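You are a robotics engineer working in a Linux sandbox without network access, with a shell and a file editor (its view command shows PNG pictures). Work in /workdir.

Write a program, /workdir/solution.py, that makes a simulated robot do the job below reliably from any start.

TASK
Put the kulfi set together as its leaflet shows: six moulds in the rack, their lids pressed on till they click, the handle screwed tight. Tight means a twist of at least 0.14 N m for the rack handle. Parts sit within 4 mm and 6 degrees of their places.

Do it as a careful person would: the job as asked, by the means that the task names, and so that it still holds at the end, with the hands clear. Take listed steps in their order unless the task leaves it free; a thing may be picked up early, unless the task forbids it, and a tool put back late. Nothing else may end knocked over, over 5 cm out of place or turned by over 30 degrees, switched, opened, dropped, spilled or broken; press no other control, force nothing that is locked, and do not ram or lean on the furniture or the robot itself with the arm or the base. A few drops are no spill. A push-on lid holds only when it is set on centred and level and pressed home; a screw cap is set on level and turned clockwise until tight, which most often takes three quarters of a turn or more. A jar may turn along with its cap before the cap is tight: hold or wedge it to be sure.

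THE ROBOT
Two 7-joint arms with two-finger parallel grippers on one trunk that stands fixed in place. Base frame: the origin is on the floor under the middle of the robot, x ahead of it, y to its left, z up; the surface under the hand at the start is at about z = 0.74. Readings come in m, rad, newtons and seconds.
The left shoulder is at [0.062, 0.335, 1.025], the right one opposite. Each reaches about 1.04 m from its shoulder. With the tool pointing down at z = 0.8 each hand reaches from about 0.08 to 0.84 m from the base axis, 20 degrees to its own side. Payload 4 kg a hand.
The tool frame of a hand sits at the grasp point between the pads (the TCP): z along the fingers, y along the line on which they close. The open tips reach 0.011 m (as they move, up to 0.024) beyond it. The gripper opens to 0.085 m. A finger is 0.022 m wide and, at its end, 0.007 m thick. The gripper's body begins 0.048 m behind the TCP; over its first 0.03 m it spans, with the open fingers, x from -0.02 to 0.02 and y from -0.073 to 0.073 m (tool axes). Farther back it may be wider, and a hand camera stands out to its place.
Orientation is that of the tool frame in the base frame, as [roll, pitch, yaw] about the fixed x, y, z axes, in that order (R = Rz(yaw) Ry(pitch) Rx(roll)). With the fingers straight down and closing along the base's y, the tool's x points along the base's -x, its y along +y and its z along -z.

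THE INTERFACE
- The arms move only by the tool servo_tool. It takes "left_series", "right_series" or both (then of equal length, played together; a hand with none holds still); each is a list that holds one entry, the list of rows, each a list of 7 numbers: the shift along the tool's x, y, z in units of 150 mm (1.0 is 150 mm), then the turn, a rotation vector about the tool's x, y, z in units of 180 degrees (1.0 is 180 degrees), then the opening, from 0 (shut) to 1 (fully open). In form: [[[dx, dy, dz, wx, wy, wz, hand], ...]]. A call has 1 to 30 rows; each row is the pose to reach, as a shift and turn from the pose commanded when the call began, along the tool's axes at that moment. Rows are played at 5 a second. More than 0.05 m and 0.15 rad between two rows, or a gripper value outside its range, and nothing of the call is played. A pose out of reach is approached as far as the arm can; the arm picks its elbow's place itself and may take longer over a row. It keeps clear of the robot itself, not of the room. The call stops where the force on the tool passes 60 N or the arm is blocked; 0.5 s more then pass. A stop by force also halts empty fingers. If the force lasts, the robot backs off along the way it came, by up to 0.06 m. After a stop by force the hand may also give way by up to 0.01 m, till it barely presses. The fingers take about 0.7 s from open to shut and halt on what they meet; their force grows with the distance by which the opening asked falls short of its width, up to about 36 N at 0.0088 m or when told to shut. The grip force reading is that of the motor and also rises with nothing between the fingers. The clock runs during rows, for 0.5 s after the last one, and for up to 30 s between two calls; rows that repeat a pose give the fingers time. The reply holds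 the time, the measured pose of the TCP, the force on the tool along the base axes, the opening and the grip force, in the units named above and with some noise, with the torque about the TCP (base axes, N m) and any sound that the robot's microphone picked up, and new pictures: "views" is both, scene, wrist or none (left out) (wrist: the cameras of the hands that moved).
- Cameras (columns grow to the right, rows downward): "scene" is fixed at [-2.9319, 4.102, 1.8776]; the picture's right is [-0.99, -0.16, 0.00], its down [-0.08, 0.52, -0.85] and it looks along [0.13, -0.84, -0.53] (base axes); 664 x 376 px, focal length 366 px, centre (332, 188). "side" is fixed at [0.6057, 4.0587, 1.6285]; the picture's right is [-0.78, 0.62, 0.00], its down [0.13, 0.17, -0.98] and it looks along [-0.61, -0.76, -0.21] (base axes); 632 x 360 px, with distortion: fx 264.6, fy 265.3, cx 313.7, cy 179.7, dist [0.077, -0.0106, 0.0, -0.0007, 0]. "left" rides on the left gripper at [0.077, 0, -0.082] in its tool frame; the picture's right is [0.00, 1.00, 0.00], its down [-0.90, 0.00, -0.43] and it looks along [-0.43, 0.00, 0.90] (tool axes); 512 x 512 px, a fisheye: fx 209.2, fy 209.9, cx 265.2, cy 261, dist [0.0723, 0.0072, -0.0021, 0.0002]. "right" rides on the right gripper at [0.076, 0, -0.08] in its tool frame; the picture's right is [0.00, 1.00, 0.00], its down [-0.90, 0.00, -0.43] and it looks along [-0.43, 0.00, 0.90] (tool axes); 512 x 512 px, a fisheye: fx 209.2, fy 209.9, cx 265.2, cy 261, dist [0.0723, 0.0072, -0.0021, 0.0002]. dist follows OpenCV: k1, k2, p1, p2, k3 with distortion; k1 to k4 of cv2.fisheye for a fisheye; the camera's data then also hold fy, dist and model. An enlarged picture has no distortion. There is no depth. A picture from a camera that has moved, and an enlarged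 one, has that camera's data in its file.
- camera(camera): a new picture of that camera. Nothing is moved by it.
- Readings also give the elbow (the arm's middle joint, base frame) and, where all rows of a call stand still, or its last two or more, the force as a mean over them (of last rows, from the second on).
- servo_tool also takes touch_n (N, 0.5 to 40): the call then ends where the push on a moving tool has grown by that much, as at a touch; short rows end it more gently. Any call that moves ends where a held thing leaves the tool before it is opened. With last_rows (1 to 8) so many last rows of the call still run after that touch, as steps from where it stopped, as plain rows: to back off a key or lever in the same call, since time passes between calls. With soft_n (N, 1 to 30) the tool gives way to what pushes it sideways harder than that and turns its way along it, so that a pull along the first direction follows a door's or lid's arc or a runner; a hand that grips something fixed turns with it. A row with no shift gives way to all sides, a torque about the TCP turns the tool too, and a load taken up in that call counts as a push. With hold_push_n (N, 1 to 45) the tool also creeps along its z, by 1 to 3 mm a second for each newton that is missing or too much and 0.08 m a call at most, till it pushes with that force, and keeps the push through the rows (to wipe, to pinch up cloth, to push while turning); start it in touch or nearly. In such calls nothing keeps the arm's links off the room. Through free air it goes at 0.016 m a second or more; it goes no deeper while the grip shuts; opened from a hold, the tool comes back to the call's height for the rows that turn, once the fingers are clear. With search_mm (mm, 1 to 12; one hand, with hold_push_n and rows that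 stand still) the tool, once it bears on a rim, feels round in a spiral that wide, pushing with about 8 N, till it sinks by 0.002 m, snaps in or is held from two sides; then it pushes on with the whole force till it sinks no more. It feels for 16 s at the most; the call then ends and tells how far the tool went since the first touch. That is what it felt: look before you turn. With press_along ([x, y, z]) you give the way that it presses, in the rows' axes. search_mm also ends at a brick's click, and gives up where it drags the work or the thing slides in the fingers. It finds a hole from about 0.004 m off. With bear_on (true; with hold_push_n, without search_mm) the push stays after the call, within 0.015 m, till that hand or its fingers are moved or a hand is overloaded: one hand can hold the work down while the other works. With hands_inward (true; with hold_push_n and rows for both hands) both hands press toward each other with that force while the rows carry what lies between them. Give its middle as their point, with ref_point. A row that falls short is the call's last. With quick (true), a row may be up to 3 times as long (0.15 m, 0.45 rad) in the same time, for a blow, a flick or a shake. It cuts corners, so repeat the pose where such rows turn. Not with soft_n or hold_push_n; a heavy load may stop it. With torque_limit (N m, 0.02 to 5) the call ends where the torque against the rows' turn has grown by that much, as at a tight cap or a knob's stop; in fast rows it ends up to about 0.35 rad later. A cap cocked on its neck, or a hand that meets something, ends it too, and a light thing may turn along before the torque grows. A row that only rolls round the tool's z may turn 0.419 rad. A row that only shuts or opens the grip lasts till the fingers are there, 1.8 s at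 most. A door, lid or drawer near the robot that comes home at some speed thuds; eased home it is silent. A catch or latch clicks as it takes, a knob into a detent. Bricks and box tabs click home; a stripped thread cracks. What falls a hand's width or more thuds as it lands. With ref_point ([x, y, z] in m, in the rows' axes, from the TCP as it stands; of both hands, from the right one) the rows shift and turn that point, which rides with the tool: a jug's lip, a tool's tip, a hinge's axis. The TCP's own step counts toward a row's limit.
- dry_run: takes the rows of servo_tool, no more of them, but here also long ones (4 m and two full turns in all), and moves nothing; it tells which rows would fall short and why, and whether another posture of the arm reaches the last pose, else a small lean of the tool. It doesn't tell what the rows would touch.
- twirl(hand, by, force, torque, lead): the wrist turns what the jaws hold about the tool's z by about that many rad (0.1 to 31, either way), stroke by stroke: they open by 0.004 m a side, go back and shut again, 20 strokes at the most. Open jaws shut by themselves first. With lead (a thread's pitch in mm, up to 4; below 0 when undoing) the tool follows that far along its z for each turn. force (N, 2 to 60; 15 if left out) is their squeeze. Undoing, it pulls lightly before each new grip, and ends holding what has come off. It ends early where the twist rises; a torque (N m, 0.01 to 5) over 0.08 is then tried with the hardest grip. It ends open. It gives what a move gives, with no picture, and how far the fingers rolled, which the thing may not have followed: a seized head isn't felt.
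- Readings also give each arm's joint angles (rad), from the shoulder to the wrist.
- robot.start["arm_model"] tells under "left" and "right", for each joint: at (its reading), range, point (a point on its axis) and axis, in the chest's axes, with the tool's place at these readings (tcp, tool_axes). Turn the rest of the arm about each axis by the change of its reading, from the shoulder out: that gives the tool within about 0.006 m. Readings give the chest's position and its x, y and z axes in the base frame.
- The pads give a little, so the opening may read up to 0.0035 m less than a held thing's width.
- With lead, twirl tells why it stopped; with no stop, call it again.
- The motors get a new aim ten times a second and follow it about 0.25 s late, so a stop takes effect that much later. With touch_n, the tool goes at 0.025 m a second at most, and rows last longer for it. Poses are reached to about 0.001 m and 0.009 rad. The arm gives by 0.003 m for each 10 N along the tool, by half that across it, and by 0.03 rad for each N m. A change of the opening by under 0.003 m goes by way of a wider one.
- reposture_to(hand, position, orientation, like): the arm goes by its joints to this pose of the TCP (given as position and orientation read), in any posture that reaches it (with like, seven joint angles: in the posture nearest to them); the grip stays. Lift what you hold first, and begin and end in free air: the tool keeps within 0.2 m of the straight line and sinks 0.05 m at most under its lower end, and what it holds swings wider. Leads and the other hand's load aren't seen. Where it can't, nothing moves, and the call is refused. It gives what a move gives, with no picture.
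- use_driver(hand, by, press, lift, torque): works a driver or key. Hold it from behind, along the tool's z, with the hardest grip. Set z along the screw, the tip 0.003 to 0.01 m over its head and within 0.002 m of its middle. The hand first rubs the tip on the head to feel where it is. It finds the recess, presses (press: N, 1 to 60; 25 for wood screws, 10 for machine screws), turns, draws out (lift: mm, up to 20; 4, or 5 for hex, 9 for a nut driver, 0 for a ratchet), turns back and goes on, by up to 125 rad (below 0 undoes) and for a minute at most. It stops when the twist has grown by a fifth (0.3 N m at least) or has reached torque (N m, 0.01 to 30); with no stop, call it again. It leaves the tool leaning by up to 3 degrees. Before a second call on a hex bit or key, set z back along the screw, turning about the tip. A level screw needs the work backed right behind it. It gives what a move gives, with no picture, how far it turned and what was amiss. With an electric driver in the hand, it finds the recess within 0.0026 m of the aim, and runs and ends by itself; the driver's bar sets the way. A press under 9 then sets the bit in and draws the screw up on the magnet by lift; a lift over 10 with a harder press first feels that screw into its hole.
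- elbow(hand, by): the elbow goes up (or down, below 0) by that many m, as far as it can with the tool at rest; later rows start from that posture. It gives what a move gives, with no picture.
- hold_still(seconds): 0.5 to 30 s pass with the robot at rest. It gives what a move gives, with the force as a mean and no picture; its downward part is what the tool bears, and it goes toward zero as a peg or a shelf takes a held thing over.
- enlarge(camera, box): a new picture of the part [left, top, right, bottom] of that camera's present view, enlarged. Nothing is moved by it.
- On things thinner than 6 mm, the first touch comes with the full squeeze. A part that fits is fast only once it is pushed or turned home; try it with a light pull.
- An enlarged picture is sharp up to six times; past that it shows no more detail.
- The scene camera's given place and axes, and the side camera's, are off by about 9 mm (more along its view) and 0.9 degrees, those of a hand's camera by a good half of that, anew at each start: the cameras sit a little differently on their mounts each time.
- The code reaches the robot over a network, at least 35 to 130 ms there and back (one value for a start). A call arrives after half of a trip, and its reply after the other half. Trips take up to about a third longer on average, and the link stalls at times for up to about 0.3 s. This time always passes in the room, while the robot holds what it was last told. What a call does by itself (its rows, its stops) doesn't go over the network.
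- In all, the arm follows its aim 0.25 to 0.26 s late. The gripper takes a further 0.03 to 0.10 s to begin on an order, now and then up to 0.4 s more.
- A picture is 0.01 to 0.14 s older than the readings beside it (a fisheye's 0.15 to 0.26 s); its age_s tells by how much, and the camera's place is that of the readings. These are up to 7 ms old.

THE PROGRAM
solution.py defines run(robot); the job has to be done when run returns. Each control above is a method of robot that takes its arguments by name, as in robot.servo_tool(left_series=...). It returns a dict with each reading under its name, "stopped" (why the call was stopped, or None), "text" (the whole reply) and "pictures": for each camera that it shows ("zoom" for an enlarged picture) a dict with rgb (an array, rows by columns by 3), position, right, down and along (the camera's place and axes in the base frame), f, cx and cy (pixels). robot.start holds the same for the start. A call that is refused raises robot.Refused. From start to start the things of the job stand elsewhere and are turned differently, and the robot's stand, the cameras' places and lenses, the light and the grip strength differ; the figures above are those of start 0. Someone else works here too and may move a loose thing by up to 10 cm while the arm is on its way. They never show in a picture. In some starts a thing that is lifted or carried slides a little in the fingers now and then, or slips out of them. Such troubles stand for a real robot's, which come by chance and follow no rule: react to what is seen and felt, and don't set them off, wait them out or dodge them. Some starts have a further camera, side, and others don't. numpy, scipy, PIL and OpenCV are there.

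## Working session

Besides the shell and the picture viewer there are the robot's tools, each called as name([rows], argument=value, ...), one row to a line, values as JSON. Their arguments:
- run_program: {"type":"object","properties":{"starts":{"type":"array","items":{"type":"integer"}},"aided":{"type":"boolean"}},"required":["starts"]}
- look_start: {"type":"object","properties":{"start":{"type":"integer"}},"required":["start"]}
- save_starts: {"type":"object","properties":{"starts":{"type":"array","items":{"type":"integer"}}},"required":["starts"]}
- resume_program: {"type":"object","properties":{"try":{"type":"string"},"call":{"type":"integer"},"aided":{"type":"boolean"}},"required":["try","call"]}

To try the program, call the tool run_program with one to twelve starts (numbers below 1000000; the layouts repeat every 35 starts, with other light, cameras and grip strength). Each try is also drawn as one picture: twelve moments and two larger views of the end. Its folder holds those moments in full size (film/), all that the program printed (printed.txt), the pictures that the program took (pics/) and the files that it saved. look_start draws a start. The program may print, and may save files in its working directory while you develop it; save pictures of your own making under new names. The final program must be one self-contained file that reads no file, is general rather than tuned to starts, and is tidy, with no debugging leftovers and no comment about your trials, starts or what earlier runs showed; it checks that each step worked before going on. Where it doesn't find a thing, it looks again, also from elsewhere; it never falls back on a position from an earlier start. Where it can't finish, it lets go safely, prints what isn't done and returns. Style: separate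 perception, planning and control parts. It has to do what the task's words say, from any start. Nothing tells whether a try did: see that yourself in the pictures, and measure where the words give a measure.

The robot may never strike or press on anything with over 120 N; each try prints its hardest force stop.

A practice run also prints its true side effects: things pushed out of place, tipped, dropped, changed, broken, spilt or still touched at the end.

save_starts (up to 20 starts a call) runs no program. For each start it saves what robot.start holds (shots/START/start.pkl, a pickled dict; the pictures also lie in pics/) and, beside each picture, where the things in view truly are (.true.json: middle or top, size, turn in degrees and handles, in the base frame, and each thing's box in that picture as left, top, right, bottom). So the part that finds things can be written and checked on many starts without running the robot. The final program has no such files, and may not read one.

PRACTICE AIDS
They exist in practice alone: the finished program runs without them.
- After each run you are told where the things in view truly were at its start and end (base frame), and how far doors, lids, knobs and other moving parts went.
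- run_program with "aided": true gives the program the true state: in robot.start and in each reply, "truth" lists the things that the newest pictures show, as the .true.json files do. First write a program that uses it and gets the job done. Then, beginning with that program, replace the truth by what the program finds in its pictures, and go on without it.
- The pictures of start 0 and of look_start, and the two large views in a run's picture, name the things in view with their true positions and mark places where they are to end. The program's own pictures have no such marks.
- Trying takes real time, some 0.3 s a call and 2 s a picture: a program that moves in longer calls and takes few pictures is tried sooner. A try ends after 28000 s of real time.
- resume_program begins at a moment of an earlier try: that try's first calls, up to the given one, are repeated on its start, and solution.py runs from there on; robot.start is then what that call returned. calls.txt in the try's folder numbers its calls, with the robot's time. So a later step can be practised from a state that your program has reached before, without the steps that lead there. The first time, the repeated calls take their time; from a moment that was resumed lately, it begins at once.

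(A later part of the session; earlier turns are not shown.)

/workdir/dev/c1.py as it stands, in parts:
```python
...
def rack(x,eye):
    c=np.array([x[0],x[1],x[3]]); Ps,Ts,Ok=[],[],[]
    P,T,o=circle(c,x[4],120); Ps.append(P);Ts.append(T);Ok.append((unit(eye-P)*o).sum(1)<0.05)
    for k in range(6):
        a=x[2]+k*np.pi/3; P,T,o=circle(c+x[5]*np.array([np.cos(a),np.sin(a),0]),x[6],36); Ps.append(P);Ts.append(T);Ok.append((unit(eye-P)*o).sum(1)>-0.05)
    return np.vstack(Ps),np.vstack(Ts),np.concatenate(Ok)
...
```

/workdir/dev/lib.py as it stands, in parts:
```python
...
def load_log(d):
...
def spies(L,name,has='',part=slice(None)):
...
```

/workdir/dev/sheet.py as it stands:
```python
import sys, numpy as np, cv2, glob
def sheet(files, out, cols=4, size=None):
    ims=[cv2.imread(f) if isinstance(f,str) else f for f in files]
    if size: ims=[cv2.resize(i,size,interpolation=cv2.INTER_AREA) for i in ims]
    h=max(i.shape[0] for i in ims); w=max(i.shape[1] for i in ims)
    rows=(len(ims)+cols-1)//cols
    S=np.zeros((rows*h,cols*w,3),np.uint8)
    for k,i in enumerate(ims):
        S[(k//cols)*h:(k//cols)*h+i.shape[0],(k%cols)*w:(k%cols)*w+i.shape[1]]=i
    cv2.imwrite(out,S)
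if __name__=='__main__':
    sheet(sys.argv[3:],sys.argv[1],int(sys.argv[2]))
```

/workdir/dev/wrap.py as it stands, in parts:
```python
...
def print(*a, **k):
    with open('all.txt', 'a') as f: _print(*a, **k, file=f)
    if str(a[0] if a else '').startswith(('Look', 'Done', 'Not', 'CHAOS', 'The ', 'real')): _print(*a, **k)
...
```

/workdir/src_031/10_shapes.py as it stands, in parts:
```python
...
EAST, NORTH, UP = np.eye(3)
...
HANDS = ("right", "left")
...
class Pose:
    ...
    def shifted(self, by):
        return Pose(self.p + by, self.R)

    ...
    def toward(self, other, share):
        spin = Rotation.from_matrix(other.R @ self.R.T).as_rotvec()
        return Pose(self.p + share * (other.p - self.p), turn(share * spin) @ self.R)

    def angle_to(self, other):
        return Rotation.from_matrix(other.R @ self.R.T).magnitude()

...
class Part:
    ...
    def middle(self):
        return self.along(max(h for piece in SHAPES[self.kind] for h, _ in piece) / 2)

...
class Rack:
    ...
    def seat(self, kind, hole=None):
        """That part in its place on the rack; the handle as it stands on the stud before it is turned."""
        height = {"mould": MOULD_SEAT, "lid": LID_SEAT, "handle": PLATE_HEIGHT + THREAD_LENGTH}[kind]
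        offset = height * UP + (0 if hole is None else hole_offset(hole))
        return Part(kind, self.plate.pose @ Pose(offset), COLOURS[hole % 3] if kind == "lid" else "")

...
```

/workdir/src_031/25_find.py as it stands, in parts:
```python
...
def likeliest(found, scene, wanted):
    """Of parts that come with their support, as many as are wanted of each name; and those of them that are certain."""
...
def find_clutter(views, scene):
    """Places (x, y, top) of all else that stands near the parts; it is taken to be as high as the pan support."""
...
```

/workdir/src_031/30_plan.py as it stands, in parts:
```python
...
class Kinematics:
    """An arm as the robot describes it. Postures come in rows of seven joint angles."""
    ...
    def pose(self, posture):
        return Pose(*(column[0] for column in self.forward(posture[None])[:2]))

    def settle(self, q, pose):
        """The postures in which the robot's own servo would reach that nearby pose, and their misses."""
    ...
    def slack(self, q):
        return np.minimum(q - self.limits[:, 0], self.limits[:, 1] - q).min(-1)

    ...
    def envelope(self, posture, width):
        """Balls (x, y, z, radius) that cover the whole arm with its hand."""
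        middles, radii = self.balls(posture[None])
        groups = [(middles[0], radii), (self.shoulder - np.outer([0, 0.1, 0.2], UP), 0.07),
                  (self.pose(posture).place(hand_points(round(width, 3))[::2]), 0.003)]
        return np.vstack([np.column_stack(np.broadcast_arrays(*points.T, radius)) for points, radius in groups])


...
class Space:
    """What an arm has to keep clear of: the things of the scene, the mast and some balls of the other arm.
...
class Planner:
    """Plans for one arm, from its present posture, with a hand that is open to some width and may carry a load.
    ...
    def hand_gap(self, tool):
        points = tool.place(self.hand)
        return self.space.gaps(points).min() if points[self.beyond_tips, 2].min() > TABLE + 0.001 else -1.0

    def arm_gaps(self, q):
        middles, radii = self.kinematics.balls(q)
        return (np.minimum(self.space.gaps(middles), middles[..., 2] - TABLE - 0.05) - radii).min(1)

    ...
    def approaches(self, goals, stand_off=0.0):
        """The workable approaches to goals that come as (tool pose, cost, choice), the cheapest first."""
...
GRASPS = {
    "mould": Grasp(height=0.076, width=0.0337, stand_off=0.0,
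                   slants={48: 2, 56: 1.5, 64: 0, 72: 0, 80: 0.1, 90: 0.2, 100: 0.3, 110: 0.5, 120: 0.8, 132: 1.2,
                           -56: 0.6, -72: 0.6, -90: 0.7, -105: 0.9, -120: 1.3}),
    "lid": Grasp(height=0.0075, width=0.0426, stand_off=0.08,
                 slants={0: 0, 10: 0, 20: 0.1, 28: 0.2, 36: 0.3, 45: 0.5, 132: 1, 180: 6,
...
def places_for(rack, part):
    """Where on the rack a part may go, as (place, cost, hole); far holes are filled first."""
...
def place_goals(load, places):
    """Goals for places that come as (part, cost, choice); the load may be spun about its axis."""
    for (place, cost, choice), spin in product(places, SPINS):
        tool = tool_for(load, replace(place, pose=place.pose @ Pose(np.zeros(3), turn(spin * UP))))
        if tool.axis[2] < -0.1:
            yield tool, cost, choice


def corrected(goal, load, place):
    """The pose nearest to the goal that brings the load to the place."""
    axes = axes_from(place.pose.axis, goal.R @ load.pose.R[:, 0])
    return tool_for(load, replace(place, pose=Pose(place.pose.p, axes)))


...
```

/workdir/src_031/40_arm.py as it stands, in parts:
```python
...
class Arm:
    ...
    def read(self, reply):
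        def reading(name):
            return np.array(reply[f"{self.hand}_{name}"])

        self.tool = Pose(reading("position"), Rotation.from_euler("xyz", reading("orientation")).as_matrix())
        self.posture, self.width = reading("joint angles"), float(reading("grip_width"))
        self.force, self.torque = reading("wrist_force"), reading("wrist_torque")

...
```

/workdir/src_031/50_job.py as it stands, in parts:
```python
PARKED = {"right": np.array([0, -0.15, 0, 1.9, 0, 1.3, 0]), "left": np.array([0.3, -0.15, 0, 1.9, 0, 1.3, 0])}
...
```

```bash
cd /workdir && cut -c1-230 runs/032_start30/all.txt | grep -v "^   turn" | head -170
```

```text
   rack quality 0.37 [np.float64(0.78)]
   mount right [ 1.7391  1.0437  3.3823 -5.9761 -3.2311 -0.3896] [ 0.6004 -0.1089  0.74  ] 0.814081797119322
   mount left [-3.9301  0.7564  0.9554 -4.3593  2.5105  1.9304] [ 0.6002 -0.1088  0.74  ] 0.8619084970847475
   rack quality 0.47 [np.float64(0.77), np.float64(0.84), np.float64(0.81)]
   survey -0.49199999999999977 [ 0.6006 -0.1087  0.74  ] [('mould', [0.467, -0.039, 0.752]), ('handle', [0.777, -0.051, 0.783]), ('green lid', [0.523, -0.442, 0.747]), ('green lid', [0.429, -0.201, 0.747]), ('yellow lid', [0.527, 
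right picks mould at [ 0.467 -0.039  0.752] slant 64 tilt -0.0 cost 0.91
   part 0.67 [-0.4 -0.5  0. ]
   load 0.76 [-0.6 -0.9  0.1] [-0.1  1.1 -0.2]
   rack 0.93 [-1.4  0.2  0. ] 0.3
   load 0.83 [-0.7 -0.3  0.7] [-0.2  0.2 -0.4]
   in [-1.6 -0.5 -0.8] [ 0.  -1.4  0.1]
   seat mould 5 0.94 [-1.1 -0.  -0.3]
left picks mould at [0.595 0.044 0.752] slant 64 tilt -0.0 cost 1.46
   part 0.72 [ 0.2 -0.   0. ]
   load 0.82 [-0.2  1.1  2.4] [-0.  -1.2 -0. ]
   rack 0.9 [ 1.4 -0.2  0. ] 0.1
   load 0.85 [-1.1 -0.   1. ] [ 0.  -0.1  0. ]
   in [ 0.4 -0.1 -1.6] [-0.4 -0.6  1.7]
   seat mould 4 0.93 [-0.2 -0.6 -0. ]
right picks mould at [ 0.498 -0.297  0.752] slant 72 tilt -0.0 cost 1.61
   part 0.55 [-0.1  0.1  0. ]
   load 0.76 [-1.  -1.3 -0. ] [-0.2  1.1 -0.5]
   rack 0.86 [0.5 0.3 0. ] 0.2
   load 0.83 [-1.4  0.2  1.4] [ 0.1 -0.1  0.2]
Looking again, since the way down isn't free for the right hand.
   rack quality 0.53 [np.float64(0.87), np.float64(0.87), np.float64(0.76)]
   rack 0.89 [0.1 0.1 0. ] 0.0
   hole 0 0.21 0.12 '';   hole 1 0.22 0.11 '';   hole 2 0.23 0.19 '';   hole 3 0.23 0.19 '';   hole 4 0.75 0.25 'mould';   hole 5 0.84 0.24 'mould';   handle 0.15 False
   survey -0.4939999999999998 [ 0.6006 -0.1088  0.74  ] [('green lid', [0.429, -0.202, 0.747]), ('handle', [0.777, -0.051, 0.783]), ('green lid', [0.523, -0.443, 0.747]), ('mould', [0.605, -0.306, 0.752]), ('pink lid', [0.789, -0.
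   rack 0.85 [0.1 0.5 0. ] 0.4
   load 0.88 [ 1.6  0.2 -1.6] [-0.1 -0.  -0.3]
Looking again, since the way down isn't free for the right hand.
   rack quality 0.41 [np.float64(0.75), np.float64(0.75), np.float64(0.81)]
   rack 0.87 [-0.6  0.   0. ] 0.1
   hole 0 0.21 0.13 '';   hole 1 0.08 0.12 '';   hole 2 0.12 0.15 '';   hole 3 0.14 0.17 '';   hole 4 0.69 0.28 'mould';   hole 5 0.94 0.29 'mould';   handle 0.06 False
   survey -0.4939999999999998 [ 0.6003 -0.1087  0.74  ] [('green lid', [0.428, -0.201, 0.747]), ('handle', [0.777, -0.051, 0.783]), ('pink lid', [0.407, 0.148, 0.747]), ('yellow lid', [0.765, -0.169, 0.747]), ('mould', [0.703, 0.0
   rack 0.86 [0.5 0.  0. ] 0.4
   load 0.46 [ 1.8 -0.3 -2.1] [-0.1  0.  -0.4]
Looking again, since the way down isn't free for the right hand.
   rack quality 0.43 [np.float64(0.76), np.float64(0.81), np.float64(0.75)]
   rack 0.85 [-0.4 -0.1  0. ] 0.1
   hole 0 0.18 0.12 '';   hole 1 0.21 0.09 '';   hole 2 0.13 0.19 '';   hole 3 0.11 0.06 '';   hole 4 0.76 0.22 'mould';   hole 5 0.8 0.2 'mould';   handle 0.07 False
   further
   survey -0.49199999999999977 [ 0.6003 -0.1088  0.74  ] [('green lid', [0.522, -0.443, 0.747]), ('handle', [0.777, -0.051, 0.783]), ('green lid', [0.429, -0.201, 0.747]), ('mould', [0.702, 0.059, 0.752]), ('yellow lid', [0.526, 0
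   put down at [ 0.353 -0.002  0.769] 10.42
left picks mould at [0.38  0.02  0.752] slant 72 tilt -0.0 cost 1.9
      near mould 0.22
Looking again, since the mould is no longer where it was.
   rack quality 0.28 [np.float64(0.82), np.float64(0.82)]
   rack 0.89 [-0.9  0.3  0. ] 0.3
   hole 0 0.14 0.11 '';   hole 1 0.1 0.12 '';   hole 2 0.21 0.18 '';   hole 3 0.2 0.13 '';   hole 4 0.84 0.24 'mould';   hole 5 0.85 0.25 'mould';   handle 0.1 False
   further
   survey -0.49199999999999977 [ 0.6001 -0.1087  0.74  ] [('green lid', [0.523, -0.443, 0.747]), ('handle', [0.777, -0.051, 0.783]), ('mould', [0.386, 0.013, 0.752]), ('yellow lid', [0.765, -0.169, 0.747]), ('mould', [0.685, -0.34
left picks mould at [0.386 0.013 0.752] slant 64 tilt -10.0 cost 2.06
   part 0.69 [-0.1  0.6  0. ]
   load 0.91 [-0.7 -0.4  0.6] [-0.1  0.9 -0.2]
   rack 0.9 [ 0.3 -0.   0. ] 0.4
   load 0.78 [ 0.4 -0.1 -0.3] [-0.  0. -0.]
   in [-0.9 -0.9  0.6] [0.1 0.1 0.8]
   seat mould 0 0.79 [-0.7 -1.4 -0.3]
left picks mould at [0.703 0.059 0.752] slant -72 tilt 10.0 cost 2.49
   part 0.78 [-0.7 -0.2  0. ]
   load 0.86 [0.9 0.6 0.5] [-0.1 -0.7  0.2]
   rack 0.84 [0.5 0.4 0. ] 0.0
   load 0.78 [-0.4  0.1  0.3] [ 0.1 -0.  -0.4]
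   in [-2.  -0.2 -0.3] [ 0.5 -0.4  1.1]
   seat mould 3 0.71 [-1.7 -0.2 -0.2]
right picks mould at [ 0.606 -0.306  0.752] slant 72 tilt -0.0 cost 2.72
   part 0.68 [-0.5  0.9  0. ]
   load 0.84 [ 1.  -0.1 -0.1] [-0.2  0.1 -0.5]
   rack 0.86 [ 0.3 -0.2  0. ] 0.4
   load 0.84 [-1.6 -0.2  1.4] [ 0.1 -0.   0.2]
   in [ 0.8  0.8 -1.9] [1.3 0.8 0.7]
   seat mould 2 0.88 [ 1.   0.7 -0.3]
right picks mould at [ 0.685 -0.34   0.752] slant 80 tilt -0.0 cost 2.56
   part 0.57 [0.2 1.6 0. ]
   load 0.88 [ 0.8 -0.6  1.1] [-0.1  0.9 -0.3]
   rack 0.9 [-0.4  0.4  0. ] 0.5
   load 0.89 [ 0.2 -0.3  0. ] [-0.  -0.1 -0.1]
   in [-0.8 -0.   0.2] [0.2 0.2 1.3]
   seat mould 1 0.9 [-0.5 -0.9 -0.2]
right picks green lid at [ 0.429 -0.201  0.747] slant 0 tilt 0.0 cost 1.34
   part 0.86 [-0.8 -0.7  0. ]
   load 0.88 [-0.1 -0.5  0.2] [ 0.9 -0.4  0. ]
   rack 0.83 [-1.3 -0.7  0. ] 0.5
   seat mould 0 0.77 [ 0.1 -0.8  0.1]
   load 0.89 [ 0.   0.4 -0.1] [0.1 0.1 0. ]
   press True [ 0.9 -0.5  0.5] [ 0.3 -0.5  6.6]
   seat lid 0 0.82 [ 0.5 -1.2 -0. ]
right picks green lid at [ 0.523 -0.443  0.747] slant -15 tilt 0.0 cost 2.18
   part 0.87 [ 0.6 -0.9  0. ]
   load 0.87 [ 0.8 -0.2  1. ] [-0.2 -0.   0.1]
   rack 0.83 [ 1.3 -0.3  0. ] 0.1
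   seat mould 3 0.72 [-1.5  0.3  0.2]
   load 0.92 [ 0.3 -0.  -0.5] [ 0.2  0.  -0. ]
   press True [-0.2  1.   0.5] [-0.8 -0.4  6.6]
   seat lid 3 0.78 [-1.6 -0.   0.7]
right picks yellow lid at [0.526 0.123 0.747] slant 0 tilt 0.0 cost 0.6
   part 0.87 [ 0.3 -0.1  0. ]
   load 0.92 [ 0.4  0.1 -1.6] [0.6 0.5 0. ]
   rack 0.75 [-0.4  0.4  0. ] 0.1
   seat mould 4 0.78 [-0.4 -1.  -0.1]
   load 0.91 [-0.4 -0.1  0.2] [0.2 0.2 0. ]
   press True [ 1.9  0.6 -0.1] [-0.1 -1.   7.4]
   seat lid 4 0.94 [-0.  -0.6  0. ]
right picks yellow lid at [ 0.765 -0.169  0.747] slant 10 tilt 0.0 cost 1.63
   part 0.85 [ 0.7 -0.2  0. ]
   load 0.83 [ 0.4 -0.2 -0.6] [ 0.3 -0.5  0.1]
   rack 0.84 [-0.1 -0.5  0. ] 0.2
   seat mould 1 0.7 [-0.1 -0.1  0. ]
   load 0.86 [-0.3  0.3  0.3] [0.4 0.6 0.1]
   press True [ 1.9  0.3 -0.2] [-1.  -0.3  5.8]
   seat lid 1 0.93 [ 0.3  0.2 -0.3]
right picks pink lid at [ 0.79  -0.338  0.747] slant 10 tilt 0.0 cost 0.96
   part 0.78 [-0.7 -0.   0. ]
   load 0.92 [ 0.2 -0.3  0.6] [ 1.  -0.3  0.2]
   rack 0.72 [-0.3  0.8  0. ] 0.7
   seat mould 5 0.88 [-1.8  0.7 -0.1]
   load 0.89 [-0.2  0.1 -0. ] [ 0.3 -0.1  0.1]
   press True [0.1 1.5 0.5] [-1.5 -0.9  5.8]
   seat lid 5 0.91 [-0.9  0.7 -0.3]
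left picks pink lid at [0.406 0.148 0.747] slant 0 tilt 0.0 cost 1.6
   part 0.82 [-0.1 -0.6  0. ]
   load 0.9 [-2.7  0.   0. ] [0.7 0.5 0. ]
Looking again, since the pink lid slipped out of the left hand.
   rack quality 0.12 [np.float64(0.73), np.float64(0.8), np.float64(0.72)]
   rack 0.87 [-0.4  0.6  0. ] 0.6
   hole 0 0.28 0.88 'lid';   hole 1 0.2 0.84 'lid';   hole 2 0.83 0.27 'mould';   hole 3 0.23 0.82 'lid';   hole 4 0.36 0.88 'lid';   hole 5 0.24 0.9 'lid';   handle 0.09 False
   survey -0.4939999999999998 [ 0.6005 -0.1085  0.74  ] [('handle', [0.777, -0.051, 0.783]), ('pink lid', [0.425, 0.112, 0.747])] 22
right picks pink lid at [0.425 0.112 0.747] slant 0 tilt 0.0 cost 1.68
   part 0.84 [-1.5 -1.2  0. ]
   load 0.92 [ 0.8 -0.3  0.8] [0.7 0.  0. ]
   rack 0.89 [ 0.1 -0.7  0. ] 0.4
   seat mould 2 0.64 [ 1.1  0.9 -0. ]
   load 0.9 [-0.3 -0.  -0.2] [0.2 0.2 0. ]
   press True [ 0.4 -0.8  0.6] [-0.6 -0.5  8. ]
   seat lid 2 0.89 [0.9 0.7 0.2]
right picks handle at [ 0.777 -0.051  0.783] slant 10 tilt 0.0 cost 0.74
   part 0.8 [-0.8 -0.5  0. ]
Looking again, since the handle slipped out of the right hand.
   rack quality 0.28 [np.float64(0.76), np.float64(0.81), np.float64(0.76)]
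   rack 0.86 [-0.5  0.5  0. ] 0.4
   hole 0 0.28 0.83 'lid';   hole 1 0.29 0.86 'lid';   hole 2 0.25 0.87 'lid';   hole 3 0.24 0.82 'lid';   hole 4 0.35 0.85 'lid';   hole 5 0.23 0.89 'lid';   handle 0.2 False
   survey -0.49199999999999977 [ 0.6001 -0.1086  0.74  ] [('handle', [0.801, -0.08, 0.755])] 30
left picks handle at [ 0.801 -0.08   0.755] slant 125 tilt -0.0 cost 7.62
   part 0.63 [-0.5  0.1  0. ]
Looking again, since the handle slipped out of the left hand.
   rack quality 0.27 [np.float64(0.74), np.float64(0.79), np.float64(0.75)]
   rack 0.86 [-0.3  0.3  0. ] 0.6
   hole 0 0.29 0.89 'lid';   hole 1 0.36 0.87 'lid';   hole 2 0.24 0.83 'lid';   hole 3 0.24 0.82 'lid';   hole 4 0.35 0.89 'lid';   hole 5 0.24 0.9 'lid';   handle 0.12 False
   survey -0.49199999999999977 [ 0.6004 -0.1086  0.74  ] [('handle', [0.789, -0.044, 0.755])] 4
right picks handle at [ 0.789 -0.044  0.755] slant 80 tilt 17.0 cost 5.02
   part 0.65 [-0.6  0.7  0. ]
   load 0.77 [-1.5 -0.6  0.2] [0.  1.  0.1]
   rack 0.8 [0.3 0.1 0. ] 0.6
   load 0.76 [ 0.3 -0.1  0.9] [-0.2 -0.1 -1.2]
   stud [-1.1 -0.1  4.1] [ 0.1 -0.1  0.6]
   search [ 3.7 -0.4 -0.8] [-1.3  2.7  1.2]
   rack 0.71 [ 3.3 -1.1  0. ] 1.1
   seat handle None 0.77 [-0.4  0.7 -0.1]
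   rack 0.82 [-0.7  0.7  0. ] 0.9
   hold left [-0.7  0.6 -0.7] [-2.4  1.9 11.8] [-0.2313 -0.8904 -0.392 ] [-0.2  1.6 -1.2  0.8  0.   1.1  1.8]
   stroke (0, array([-0.476 ,  0.8794,  0.    ]), np.float64(3.0000000000000004)) [ 0.4  0.7 -0.   1.   0.   1.4  0.1]
   rack 0.73 [ 0.3 -0.   0. ] 0.8
   rack 0.87 [ 0.2 -0.3  0. ] 0.9
   hole 0 0.31 0.86 'lid';   hole 1 0.36 0.81 'lid';   hole 2 0.14 0.79 'lid';   hole 3 0.23 0.82 'lid';   hole 4 0.36 0.88 'lid';   hole 5 0.24 0.88 'lid';   handle 0.94 True
   lids [(1.2, 0.86), (0.5, 0.81), (1.4, 0.79), (0.6, 0.82), (0.9, 0.88), (1.4, 0.88)]
Done; the handle was tightened with 0.23 N m.
real 1600 s, cpu 344 s, 406 MB
```

```bash
cd /workdir && cut -c1-200 runs/032_start24/all.txt | grep -v "^   turn" | grep -n -B3 -A8 "Looking" | head -90; echo ======; cut -c1-200 runs/032_start27/all.txt | grep -v "^   turn" | head -120
```

```text
39-right picks mould at [ 0.526 -0.348  0.752] slant 80 tilt -0.0 cost 3.0
40-      near mould 0.35
41-   part 0.17 [-3.3 -2.4  0. ]
42:Looking again, since the mould is no longer where it was.
43-   rack quality 0.38 [np.float64(0.75), np.float64(0.75), np.float64(0.76)]
44-   rack 0.85 [-0.4 -0.4  0. ] 0.4
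45-   hole 0 0.85 0.24 'mould';   hole 1 0.29 0.12 '';   hole 2 0.19 0.15 '';   hole 3 0.76 0.29 'mould';   hole 4 0.77 0.26 'mould';   hole 5 0.87 0.18 'mould';   handle 0.12 False
46-   further
47-   round the rack {'mould': 1}
48-      on rack mould [0.091 0.135 0.111] [ 0.34 -0.94 -0.05] 0.56 1.0
49-   survey -0.49199999999999977 [ 0.6136 -0.1392  0.74  ] [('handle', [0.44, -0.255, 0.783]), ('green lid', [0.538, 0.211, 0.747]), ('green lid', [0.314, -0.331, 0.747]), ('yellow lid', [0.826, 0.156, 
50-left picks mould at [0.715 0.032 0.752] slant 64 tilt -0.0 cost 2.62
--
70-left picks green lid at [0.538 0.211 0.747] slant 0 tilt 0.0 cost 1.29
71-   part 0.91 [ 0.3 -0.1  0. ]
72-   load 0.91 [ 0.7 -0.1  0.1] [ 1.1 -0.3  0. ]
73:Looking again, since the green lid slipped out of the left hand.
74-   rack quality 0.31 [np.float64(0.76), np.float64(0.67), np.float64(0.76)]
75-   rack 0.78 [ 0.3 -0.6  0. ] 0.5
76-   hole 0 0.7 0.28 'mould';   hole 1 0.69 0.18 'mould';   hole 2 0.67 0.29 'mould';   hole 3 0.65 0.25 'mould';   hole 4 0.72 0.26 'mould';   hole 5 0.79 0.29 'mould';   handle 0.15 False
77-   survey -0.48999999999999977 [ 0.6129 -0.1384  0.74  ] [('green lid', [0.314, -0.331, 0.747]), ('handle', [0.44, -0.254, 0.783]), ('green lid', [0.595, 0.037, 0.747]), ('yellow lid', [0.825, 0.155, 
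78-right picks green lid at [0.595 0.037 0.747] slant 0 tilt 0.0 cost 1.18
79-   part 0.87 [ 0.2 -0.1  0. ]
80-   load 0.89 [-0.1 -0.5  1.7] [ 1.  -0.4  0. ]
81-   rack 0.74 [0.  0.2 0. ] 0.3
--
85-   seat lid 0 0.75 [1.7 0.3 0. ]
86-right picks green lid at [ 0.314 -0.331  0.747] slant 10 tilt 0.0 cost 1.72
87-   part 0.78 [-0.8 -0.2  0. ]
88:Looking again, since the right fingers shut to 0.000 m, which doesn't fit the green lid.
89-   rack quality 0.3 [np.float64(0.71), np.float64(0.71)]
90-   rack 0.82 [-0.2 -0.7  0. ] 0.7
91-   hole 0 0.23 0.84 'lid';   hole 1 0.75 0.24 'mould';   hole 2 0.81 0.34 'mould';   hole 3 0.75 0.36 'mould';   hole 4 0.76 0.25 'mould';   hole 5 0.86 0.28 'mould';   handle 0.17 False
92-   survey -0.49199999999999977 [ 0.6126 -0.1383  0.74  ] [('green lid', [0.268, -0.391, 0.747]), ('handle', [0.44, -0.254, 0.783]), ('yellow lid', [0.825, 0.156, 0.747]), ('pink lid', [0.378, -0.036, 
93-right picks green lid at [ 0.268 -0.391  0.747] slant 20 tilt 0.0 cost 2.51
94-   part 0.85 [-0.8  0.9  0. ]
95-   load 0.87 [ 0.5 -0.3  0.6] [ 0.3 -0.2  0.1]
96-   rack 0.8 [-0.  -0.3  0. ] 0.0
--
124-   seat lid 5 0.82 [0.3 1.3 0.1]
125-right picks pink lid at [ 0.608 -0.416  0.747] slant 0 tilt 0.0 cost 1.84
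126-   part 0.81 [-0.4 -0.2  0. ]
127:Looking again, since the pink lid slipped out of the right hand.
128-   rack quality 0.3 [np.float64(0.74), np.float64(0.75), np.float64(0.72)]
129-   rack 0.8 [-0.3 -0.5  0. ] 0.4
130-   hole 0 0.29 0.86 'lid';   hole 1 0.22 0.87 'lid';   hole 2 0.83 0.34 'mould';   hole 3 0.34 0.8 'lid';   hole 4 0.33 0.86 'lid';   hole 5 0.28 0.83 'lid';   handle 0.11 False
131-   survey -0.49199999999999977 [ 0.6126 -0.1384  0.74  ] [('handle', [0.44, -0.254, 0.783]), ('pink lid', [0.598, -0.419, 0.747])] 2
132-right picks pink lid at [ 0.598 -0.419  0.747] slant 10 tilt 0.0 cost 2.39
133-   part 0.81 [-0.2 -1.   0. ]
134-   load 0.88 [-0.  -0.1  0.1] [0.6 0.2 0.1]
135-   rack 0.93 [-0.3  0.2  0. ] 1.0
======
   rack quality 0.12 [np.float64(0.41)]
   rack quality 0.5 [np.float64(0.65), np.float64(0.27)]
   mount right [-2.067  -0.5083 -4.8448  2.3789  6.3736  6.3952] [ 0.7352 -0.1188  0.74  ] 0.8634474841479491
   mount left [  2.7664   4.3443 -10.6706   0.6925  -3.4093   0.5319] [ 0.7353 -0.1188  0.74  ] 0.8395273781761661
   rack quality 0.55 [np.float64(0.81), np.float64(0.81), np.float64(0.8)]
   survey -0.49199999999999977 [ 0.7352 -0.1183  0.74  ] [('yellow lid', [0.593, 0.211, 0.747]), ('mould', [0.579, 0.084, 0.752]), ('green lid', [0.475, -0.188, 0.747]), ('yellow lid', [0.806, -0.421,
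left picks mould at [0.579 0.084 0.752] slant 64 tilt -0.0 cost 0.92
   part 0.71 [-0.5 -0.6  0. ]
   load 0.86 [-0.6 -0.5  0.8] [-0.2  0.8 -0.4]
   rack 0.0 [0. 0. 0.] 0.0
Looking again, since the rack is no longer where it was.
   rack quality 0.53 [np.float64(0.81), np.float64(0.81), np.float64(0.79)]
   rack 0.89 [ 0.  -0.4  0. ] 0.1
   hole 0 0.2 0.06 '';   hole 1 0.25 0.13 '';   hole 2 0.24 0.18 '';   hole 3 0.24 0.22 '';   hole 4 0.22 0.12 '';   hole 5 0.21 0.13 '';   handle 0.13 False
   survey -0.49199999999999977 [ 0.7351 -0.1188  0.74  ] [('yellow lid', [0.592, 0.211, 0.747]), ('green lid', [0.475, -0.188, 0.747]), ('mould', [0.599, -0.28, 0.752]), ('mould', [0.486, 0.06, 0.752]
   rack 0.0 [0. 0. 0.] 0.0
Looking again, since the rack is no longer where it was.
   rack quality 0.52 [np.float64(0.8), np.float64(0.8), np.float64(0.78)]
   rack 0.89 [-0.1 -0.6  0. ] 0.2
   hole 0 0.21 0.11 '';   hole 1 0.2 0.12 '';   hole 2 0.23 0.16 '';   hole 3 0.23 0.21 '';   hole 4 0.22 0.12 '';   hole 5 0.2 0.11 '';   handle 0.03 False
   survey -0.49199999999999977 [ 0.7353 -0.1189  0.74  ] [('yellow lid', [0.592, 0.212, 0.747]), ('pink lid', [0.555, -0.136, 0.747]), ('yellow lid', [0.806, -0.421, 0.747]), ('green lid', [0.475, -0.
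   rack 0.95 [0.1 0.  0. ] 0.0
   load 0.61 [ 0.3 -0.2 -2.3] [0.9 1.1 2. ]
   in [ 0.8 -1.   6.5] [-0.3 -1.2 -0.1]
The mould didn't go into its place.
   put down at [ 0.374 -0.036  0.771] 8.77
left picks mould at [0.38  0.    0.752] slant 72 tilt -0.0 cost 1.08
   part 0.62 [2.8 0.8 0. ]
   load 0.85 [-0.8  0.6  1.5] [ 0.1 -0.   0.5]
   rack 0.95 [ 1.  -0.8  0. ] 0.7
   load 0.91 [ 0.8  0.2 -0.3] [-0.3 -0.  -0.9]
   in [-0.6  0.5  1.9] [ 0.9  0.1 -0.2]
   seat mould 5 0.69 [ 0.9  1.7 -0.1]
left picks mould at [0.486 0.06  0.752] slant 64 tilt -0.0 cost 1.39
   part 0.69 [-0.2 -1.   0. ]
   load 0.85 [3.2 0.2 1.8] [-2.1 -0.2 -3.9]
   rack 0.0 [0. 0. 0.] 0.0
Looking again, since the rack is no longer where it was.
   rack quality 0.55 [np.float64(0.79), np.float64(0.78), np.float64(0.82)]
   rack 0.89 [-0.2 -0.1  0. ] 0.3
   hole 0 0.19 0.11 '';   hole 1 0.21 0.11 '';   hole 2 0.24 0.17 '';   hole 3 0.23 0.21 '';   hole 4 0.24 0.11 '';   hole 5 0.83 0.2 'mould';   handle 0.05 False
   survey -0.49199999999999977 [ 0.7362 -0.1195  0.74  ] [('yellow lid', [0.592, 0.211, 0.747]), ('yellow lid', [0.806, -0.421, 0.747]), ('green lid', [0.476, -0.188, 0.747]), ('pink lid', [0.555, -0.
   rack 0.0 [0. 0. 0.] 0.0
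Looking again, since the rack is no longer where it was.
   rack quality 0.55 [np.float64(0.83), np.float64(0.83), np.float64(0.79)]
   rack 0.89 [-0.3 -0.5  0. ] 0.1
   hole 0 0.21 0.11 '';   hole 1 0.22 0.12 '';   hole 2 0.21 0.18 '';   hole 3 0.24 0.23 '';   hole 4 0.24 0.11 '';   hole 5 0.84 0.33 'mould';   handle 0.04 False
   survey -0.4939999999999998 [ 0.7362 -0.1194  0.74  ] [('yellow lid', [0.806, -0.421, 0.747]), ('yellow lid', [0.592, 0.211, 0.747]), ('mould', [0.599, -0.28, 0.752]), ('green lid', [0.457, -0.112, 
   rack 0.86 [ 0.2 -0.3  0. ] 0.0
   load 0.44 [4.9 0.9 0.6] [-0.1 -0.8 -0.1]
   load 0.79 [10.8  0.3 -2.7] [-2.2  0.4 -3.5]
Looking again, since the way down isn't free for the left hand.
   rack quality 0.51 [np.float64(0.8), np.float64(0.84), np.float64(0.8)]
   rack 0.88 [-0.2 -0.5  0. ] 0.0
   hole 0 0.18 0.07 '';   hole 1 0.24 0.13 '';   hole 2 0.24 0.19 '';   hole 3 0.23 0.19 '';   hole 4 0.23 0.11 '';   hole 5 0.86 0.33 'mould';   handle 0.12 False
   further
   survey -0.4939999999999998 [ 0.7364 -0.1196  0.74  ] [('yellow lid', [0.592, 0.211, 0.747]), ('mould', [0.744, 0.065, 0.752]), ('green lid', [0.475, -0.188, 0.747]), ('yellow lid', [0.807, -0.421, 
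   put down at [0.414 0.019 0.771] 10.21
right picks mould at [ 0.599 -0.28   0.752] slant 72 tilt -0.0 cost 2.1
   part 0.67 [-0.5  0.   0. ]
   load 0.89 [ 1.1  0.3 -0.2] [-0.2 -0.5 -0.6]
   rack 0.9 [ 0.1 -0.1  0. ] 0.0
   load 0.87 [0.  0.1 0.3] [ 0.  -0.1  0.1]
   in [ 1.1  1.  -0.2] [-0.6  0.4  1.4]
   seat mould 1 0.92 [ 1.3  1.4 -0.1]
left picks mould at [0.44  0.02  0.752] slant 64 tilt -0.0 cost 1.51
   part 0.59 [-2.2 -1.7  0. ]
   load 0.9 [-0.   0.2  1.5] [-0.2  0.2 -0.4]
   rack 0.94 [ 0.1 -0.1  0. ] 0.0
   load 0.87 [0.5 0.1 0.2] [-0.   0.  -0.1]
   in [ 0.5 -1.5 -0.1] [-0.6 -0.5  0. ]
   seat mould 0 0.84 [ 0.  -0.9 -0.2]
right picks mould at [ 0.501 -0.305  0.752] slant 72 tilt -0.0 cost 1.37
   part 0.59 [-0.1  0.3  0. ]
   load 0.87 [1.  0.  1.2] [-0.2 -0.  -0.6]
   rack 0.9 [-0.   0.7  0. ] 0.0
   load 0.89 [ 0.3  0.  -0. ] [ 0.  -0.   0.1]
   in [ 1.3  1.4 -0. ] [ 0.   0.5 -0.2]
   seat mould 4 0.88 [ 0.9  1.2 -0.5]
right picks mould at [ 0.692 -0.295  0.752] slant -72 tilt -0.0 cost 1.95
   part 0.78 [-0.  -0.4  0. ]
   load 0.88 [-0.1  1.3  1.1] [ 1.  -2.2 -2.8]
   refused [ 0.05  0.79  0.3   1.24 -0.45  1.1   1.39] [ 0.18  0.67  0.32  1.64 -1.45  0.72 -1.24]
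   rack 0.68 [0.6 0.3 0. ] 0.1
   load 0.87 [0.3 0.1 0. ] [ 0.3  0.  -0.8]
   in [-0.8 -0.2  0.5] [0.5 0.5 0.7]
   seat mould 3 0.75 [-1.2  0.5 -0.3]
left picks mould at [0.744 0.065 0.752] slant 64 tilt -10.0 cost 2.9
   part 0.75 [-0.3  0.   0. ]
   load 0.83 [ 0.7  1.2 -1.4] [-0.4 -0.9 -0.8]
   rack 0.85 [-0.8 -0.4  0. ] 0.2
   load 0.88 [ 0.  -0.3  0.2] [ 0.  -0.2  0. ]
   in [ 0.6  1.1 -0.5] [0.5 0.  1.2]
   seat mould 2 0.79 [ 0.6  1.1 -0.6]
right picks green lid at [ 0.457 -0.111  0.747] slant 0 tilt 0.0 cost 1.31
   part 0.84 [-1.2 -1.   0. ]
   load 0.91 [-1.1 -0.1  1.4] [ 1.  -0.5  0. ]
   rack 0.86 [-0.  -0.1  0. ] 0.1
   seat mould 3 0.8 [-1.2  0.  -0.1]
   load 0.88 [-0.3 -0.  -0. ] [ 0.3 -0.1  0. ]
   press True [ 1.3  1.2 -0. ] [-0.4 -0.7  5.7]
   seat lid 3 0.86 [ 0.6  1.2 -0. ]
right picks green lid at [ 0.475 -0.188  0.747] slant 10 tilt 0.0 cost 1.5
   part 0.83 [-0.3 -0.2  0. ]
   load 0.88 [-0.9  0.1  0.9] [ 0.7 -0.   0.1]
   rack 0.76 [-0.   0.1  0. ] 0.7
   seat mould 0 0.82 [ 1.5 -0.8 -0. ]
   load 0.87 [-0.3 -0.2 -0.1] [0.2 0.1 0. ]
   press True [ 2.2  0.6 -0.1] [-1.1 -1.4  7. ]
   seat lid 0 0.86 [ 2.1 -0.6 -0.3]
right picks yellow lid at [0.592 0.211 0.747] slant 10 tilt 0.0 cost 0.96
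   part 0.71 [ 0.3 -0.1  0. ]
   load 0.88 [ 0.3 -0.   0.1] [ 0.4 -0.3  0.1]
   rack 0.87 [ 0. -0.  0.] 1.7
   seat mould 4 0.84 [ 1.6  2.  -0.1]
   load 0.87 [ 0.7 -0.3 -3.8] [ 0.6 -0.   0.1]
   press True [-0.1 -0.5 -0.2] [-1.4 -0.9  3.5]
   seat lid 4 0.85 [1.5 1.7 0.4]
right picks yellow lid at [ 0.807 -0.421  0.747] slant 10 tilt 0.0 cost 1.91
   part 0.83 [-0.7  0.2  0. ]
```

```bash
cd /workdir && cat > dev/r1.py <<'E'
exec(open('/workdir/dev/lib.py').read())
L=load_log('032_start30')
for i,(n,a,r) in enumerate(L[:330]):
    if n=='spy':
        if a in('refit_load','refit_rack','find_on_table'): print(i,'spy',a)
    elif n in('reposture_to',) and i>170: print(i,n,a['hand'],np.array(a['like']).round(2),np.array(r[a['hand']+'_joint angles']).round(2) if isinstance(r,dict) else r)
E
python dev/r1.py | tail -70; sed -n 1,60p dev/fake.py
```

```text
1 spy refit_rack
52 spy refit_rack
53 spy refit_rack
54 spy refit_rack
105 spy find_on_table
110 spy refit_rack
119 spy refit_load
124 spy refit_rack
126 spy refit_load
142 spy refit_rack
151 spy refit_load
156 spy refit_rack
158 spy refit_load
171 reposture_to right [ 0.36  0.54  0.78  1.89 -0.69  0.99 -1.07] [ 0.33  0.53  0.74  1.88 -0.68  0.98 -1.08]
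182 spy refit_load
183 reposture_to right [ 0.84  0.54  0.49  1.33 -0.    1.17 -1.38] [ 0.83  0.55  0.48  1.32  0.    1.18 -1.39]
184 reposture_to right [ 0.96  1.    0.28  0.93  0.56  1.52 -1.94] [ 0.97  1.    0.3   0.92  0.56  1.52 -1.93]
187 spy refit_rack
189 spy refit_load
190 reposture_to right [ 0.06  0.06  0.01  2.17  0.22  0.69 -0.74] [ 0.14  0.06  0.09  2.17  0.21  0.7  -0.72]
193 reposture_to right [ 0.1   0.78  0.26  1.04 -0.23  1.08  0.15] [ 0.09  0.78  0.24  1.04 -0.21  1.08  0.14]
196 reposture_to right [ 0.51  0.73  0.28  1.15 -0.12  1.04 -0.28] [ 0.52  0.73  0.29  1.15 -0.12  1.04 -0.27]
199 reposture_to right [ 0.   -0.15  0.    1.9   0.    1.3   0.  ] [ 0.02 -0.15  0.01  1.9   0.    1.3  -0.01]
200 reposture_to left [ 0.4   0.56 -0.35  1.48 -0.02  0.96  0.2 ] [ 0.41  0.56 -0.33  1.48 -0.04  0.96  0.21]
203 reposture_to left [ 0.35  0.15  0.01  2.08 -0.26  0.73  0.88] [ 0.32  0.15 -0.03  2.08 -0.25  0.73  0.86]
206 reposture_to left [ 0.46  0.84  0.25  0.92 -0.11  1.15 -0.28] [ 0.47  0.84  0.26  0.92 -0.12  1.15 -0.28]
209 spy refit_rack
210 spy refit_rack
211 spy refit_rack
214 reposture_to left [ 0.72  0.68 -0.    1.15  0.06  1.05 -0.21] [ 0.71  0.68 -0.01  1.15  0.06  1.05 -0.21]
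217 spy refit_rack
289 spy find_on_table
290 reposture_to left [ 0.3  -0.15  0.    1.9   0.    1.3   0.  ] [ 0.3  -0.15 -0.    1.9   0.    1.3  -0.  ]
291 reposture_to right [ 0.88  0.99  0.06  0.92  0.73  1.57 -2.01] [ 0.9   0.99  0.11  0.92  0.69  1.56 -1.99]
294 spy refit_rack
296 spy refit_load
297 reposture_to right [ 0.7   0.31  0.57  1.9   0.11  1.02 -1.78] [ 0.69  0.3   0.56  1.9   0.12  1.02 -1.78]
300 reposture_to right [ 0.14  0.69  0.29  1.23 -0.08  1.01 -1.13] [ 0.16  0.69  0.32  1.23 -0.1   1.02 -1.11]
303 reposture_to right [ 0.24  0.83 -0.26  0.95  0.32  1.14 -0.5 ] [ 0.26  0.83 -0.23  0.96  0.3   1.14 -0.49]
306 reposture_to right [ 0.   -0.15  0.    1.9   0.    1.3   0.  ] [-0.06 -0.15 -0.04  1.9  -0.01  1.3   0.02]
307 reposture_to left [ 0.31  0.55 -0.75  1.65  0.45  0.85  0.56] [ 0.31  0.55 -0.74  1.64  0.44  0.85  0.57]
310 reposture_to left [ 0.25  0.45 -0.42  1.63  0.2   1.11 -0.03] [ 0.26  0.45 -0.41  1.63  0.2   1.11 -0.02]
313 reposture_to left [ 0.44  0.76 -0.    1.06  0.13  1.08  0.22] [ 0.43  0.77 -0.01  1.06  0.13  1.08  0.22]
316 spy refit_rack
317 spy refit_rack
318 spy refit_rack
321 reposture_to left [ 0.43  0.83 -0.25  0.88 -0.03  1.3   0.29] [ 0.43  0.83 -0.25  0.88 -0.04  1.3   0.3 ]
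324 spy refit_rack
"""kinematic stand-in for planning tests"""
from lib import *
class Fake:
    class Refused(Exception): pass
    def __init__(s,n):
        s.start=pickle.load(open(f'/workdir/shots/{n}/start.pkl','rb')); s.r={k:v for k,v in s.start.items() if k!='pictures'}; s.r['stopped']=None; s.r['text']=''
        s.K={h:Kinematics(s.start['arm_model'][h],np.array(s.start['chest position'])) for h in HANDS}; s.t=0; s.n=0
    def setq(s,h,q):
        P=s.K[h].pose(q); s.r[h+'_joint angles']=q; s.r[h+'_position']=P.p; s.r[h+'_orientation']=Rotation.from_matrix(P.R).as_euler('xyz')
    def reposture_to(s,hand,position,orientation,like):
        s.t+=1+2.9*np.abs(np.array(like)-s.r[hand+'_joint angles']).max(); s.n+=1; s.setq(hand,np.array(like)); return dict(s.r)
    def hold_still(s,seconds): s.t+=seconds; return dict(s.r)
    def servo_tool(s,views=None,left_series=None,right_series=None,**k):
        for h,ser in (('left',left_series),('right',right_series)):
            if not ser: continue
            q=np.array(s.r[h+'_joint angles']); P=s.K[h].pose(q); assert len(ser[0])<=30
            for row in ser[0]:
                row=np.array(row); q,m=s.K[h].settle(q[None],P@Pose(row[:3]*.15,turn(row[3:6]*np.pi))); q=q[0]
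                if m[0]>2e-3 or s.K[h].slack(q)<0.02: print('   !! short',h,m,s.K[h].slack(q))
            s.setq(h,q); s.r[h+'_grip_width']=max(row[6]*0.085,getattr(s,'thing',0) if row[6]==0 else 0); s.t+=.5+.2*len(ser[0]); s.n+=1
        return dict(s.r)
    def camera(s,camera): return dict(s.r,pictures=s.start['pictures'])
    def enlarge(s,camera,box): return dict(s.r,pictures={'zoom':s.start['pictures'][camera]})
```

```bash
cd /workdir && cat > dev/r2.py <<'E'
exec(open('/workdir/dev/lib.py').read())
from fake import Fake
L=load_log('032_start30')
def one(i): return spies(L[:i+1],L[i][1],part=slice(-1,None))[0]
st=L[0][2] if L[0][0]=='start' else None
K={h:Kinematics(st['arm_model'][h],np.array(st['chest position'])) for h in HANDS}
(views,scene,wanted),found=one(105)
scene.loose=likeliest(found,scene,wanted)[0]; scene.clutter=find_clutter(views,scene)
scene.loose=[p for p in scene.loose if not (p.kind=='mould' and min(np.linalg.norm(p.middle[:2]-c) for c in [(0.467,-0.039),(0.595,0.044),(0.498,-0.297)])<0.02)]
for il0,ir0,ir,il in ((182,156,187,189),(189,217,294,296)):
    load0=one(il0)[1]; rack0=one(ir0)[1][0]; rack=one(ir)[1][0]; (v,),load=one(il)
    rack0=replace(rack0,holes=rack.holes)
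    q=np.array(L[il-1][2]['right_joint angles']); w=L[il-1][2]['right_grip_width']
    balls=K['left'].envelope(PARKED['left'],0.085)
    pl=Planner(K['right'],q,Space(replace(scene,rack=rack0),balls),GRASPS['mould'].ajar,load0,lambda:0)
    aps=[a for a in pl.approaches(place_goals(load0,places_for(rack0,load0)))]
    ap=min(aps,key=lambda a:np.abs(a.posture-q).max())
    print('plan',ap.choice,ap.posture.round(2),q.round(2),'gap',pl.hand_gap(ap.goal),ap.goal.axis)
    pl2=Planner(K['right'],q,Space(replace(scene,rack=rack),balls),w,load,lambda:0)
    goal=corrected(ap.goal,load,rack.seat('mould',ap.choice))
    print(' shift',(goal.p-ap.goal.p)*1000)
    qq=q[None]; poses=[K['right'].pose(q),ap.hover,goal.shifted(0.065*UP),goal]
    for s,e in zip(poses,poses[1:]):
        count=int(max(np.linalg.norm(e.p-s.p)/0.04,s.angle_to(e)/0.2))+1
        for sh in np.arange(1,count+1)/count:
            P=s.toward(e,sh); qq,miss=K['right'].settle(qq,P)
            print('  ',P.p,'miss',miss.round(5),'slack',K['right'].slack(qq).round(3),'arm',pl2.arm_gaps(qq).round(4),'hand',round(pl2.hand_gap(P),4))
E
cd dev && python r2.py
```

```text
plan 1 [ 0.96  1.    0.3   0.92  0.46  1.68 -2.09] [ 0.97  1.    0.3   0.92  0.55  1.51 -1.93] gap 0.012955591423417512 [ 0.2269 -0.9208 -0.3172]
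 shift [0.5395 1.4772 1.6535]
   [ 0.5791 -0.0495  0.9431] miss [0.] slack [0.405] arm [0.0032] hand 0.3183
   [ 0.5632 -0.0586  0.9431] miss [0.] slack [0.278] arm [0.0106] hand 0.329
   [ 0.5474 -0.0677  0.9431] miss [0.] slack [0.151] arm [0.0034] hand 0.3364
   [ 0.5476 -0.067   0.9174] miss [0.] slack [0.167] arm [0.0097] hand 0.0691
   [ 0.5479 -0.0663  0.8918] miss [0.] slack [0.18] arm [0.0189] hand 0.0568
   [ 0.5479 -0.0663  0.8593] miss [0.] slack [0.196] arm [0.0294] hand 0.0349
   [ 0.5479 -0.0663  0.8268] miss [0.] slack [0.205] arm [0.0435] hand 0.0144
plan 0 [ 0.88  0.99  0.06  0.92  0.73  1.57 -2.01] [ 0.9   0.99  0.11  0.93  0.69  1.55 -1.99] gap 0.014725030313260445 [ 0.4617 -0.83   -0.3129]
 shift [ 1.2299 -0.5129 -1.9336]
   [ 0.5944 -0.0397  0.9442] miss [0.] slack [0.441] arm [0.0026] hand 0.3058
   [ 0.5946 -0.0398  0.9445] miss [0.] slack [0.391] arm [0.0137] hand 0.3052
   [ 0.5947 -0.0399  0.9448] miss [0.] slack [0.34] arm [-0.0026] hand 0.305
   [ 0.5953 -0.0401  0.9173] miss [0.] slack [0.361] arm [0.0011] hand 0.0689
   [ 0.5959 -0.0404  0.8898] miss [0.] slack [0.379] arm [0.0105] hand 0.0414
   [ 0.5959 -0.0404  0.8573] miss [0.] slack [0.395] arm [0.0221] hand 0.0222
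   [ 0.5959 -0.0404  0.8248] miss [0.] slack [0.407] arm [0.034] hand 0.0124
```

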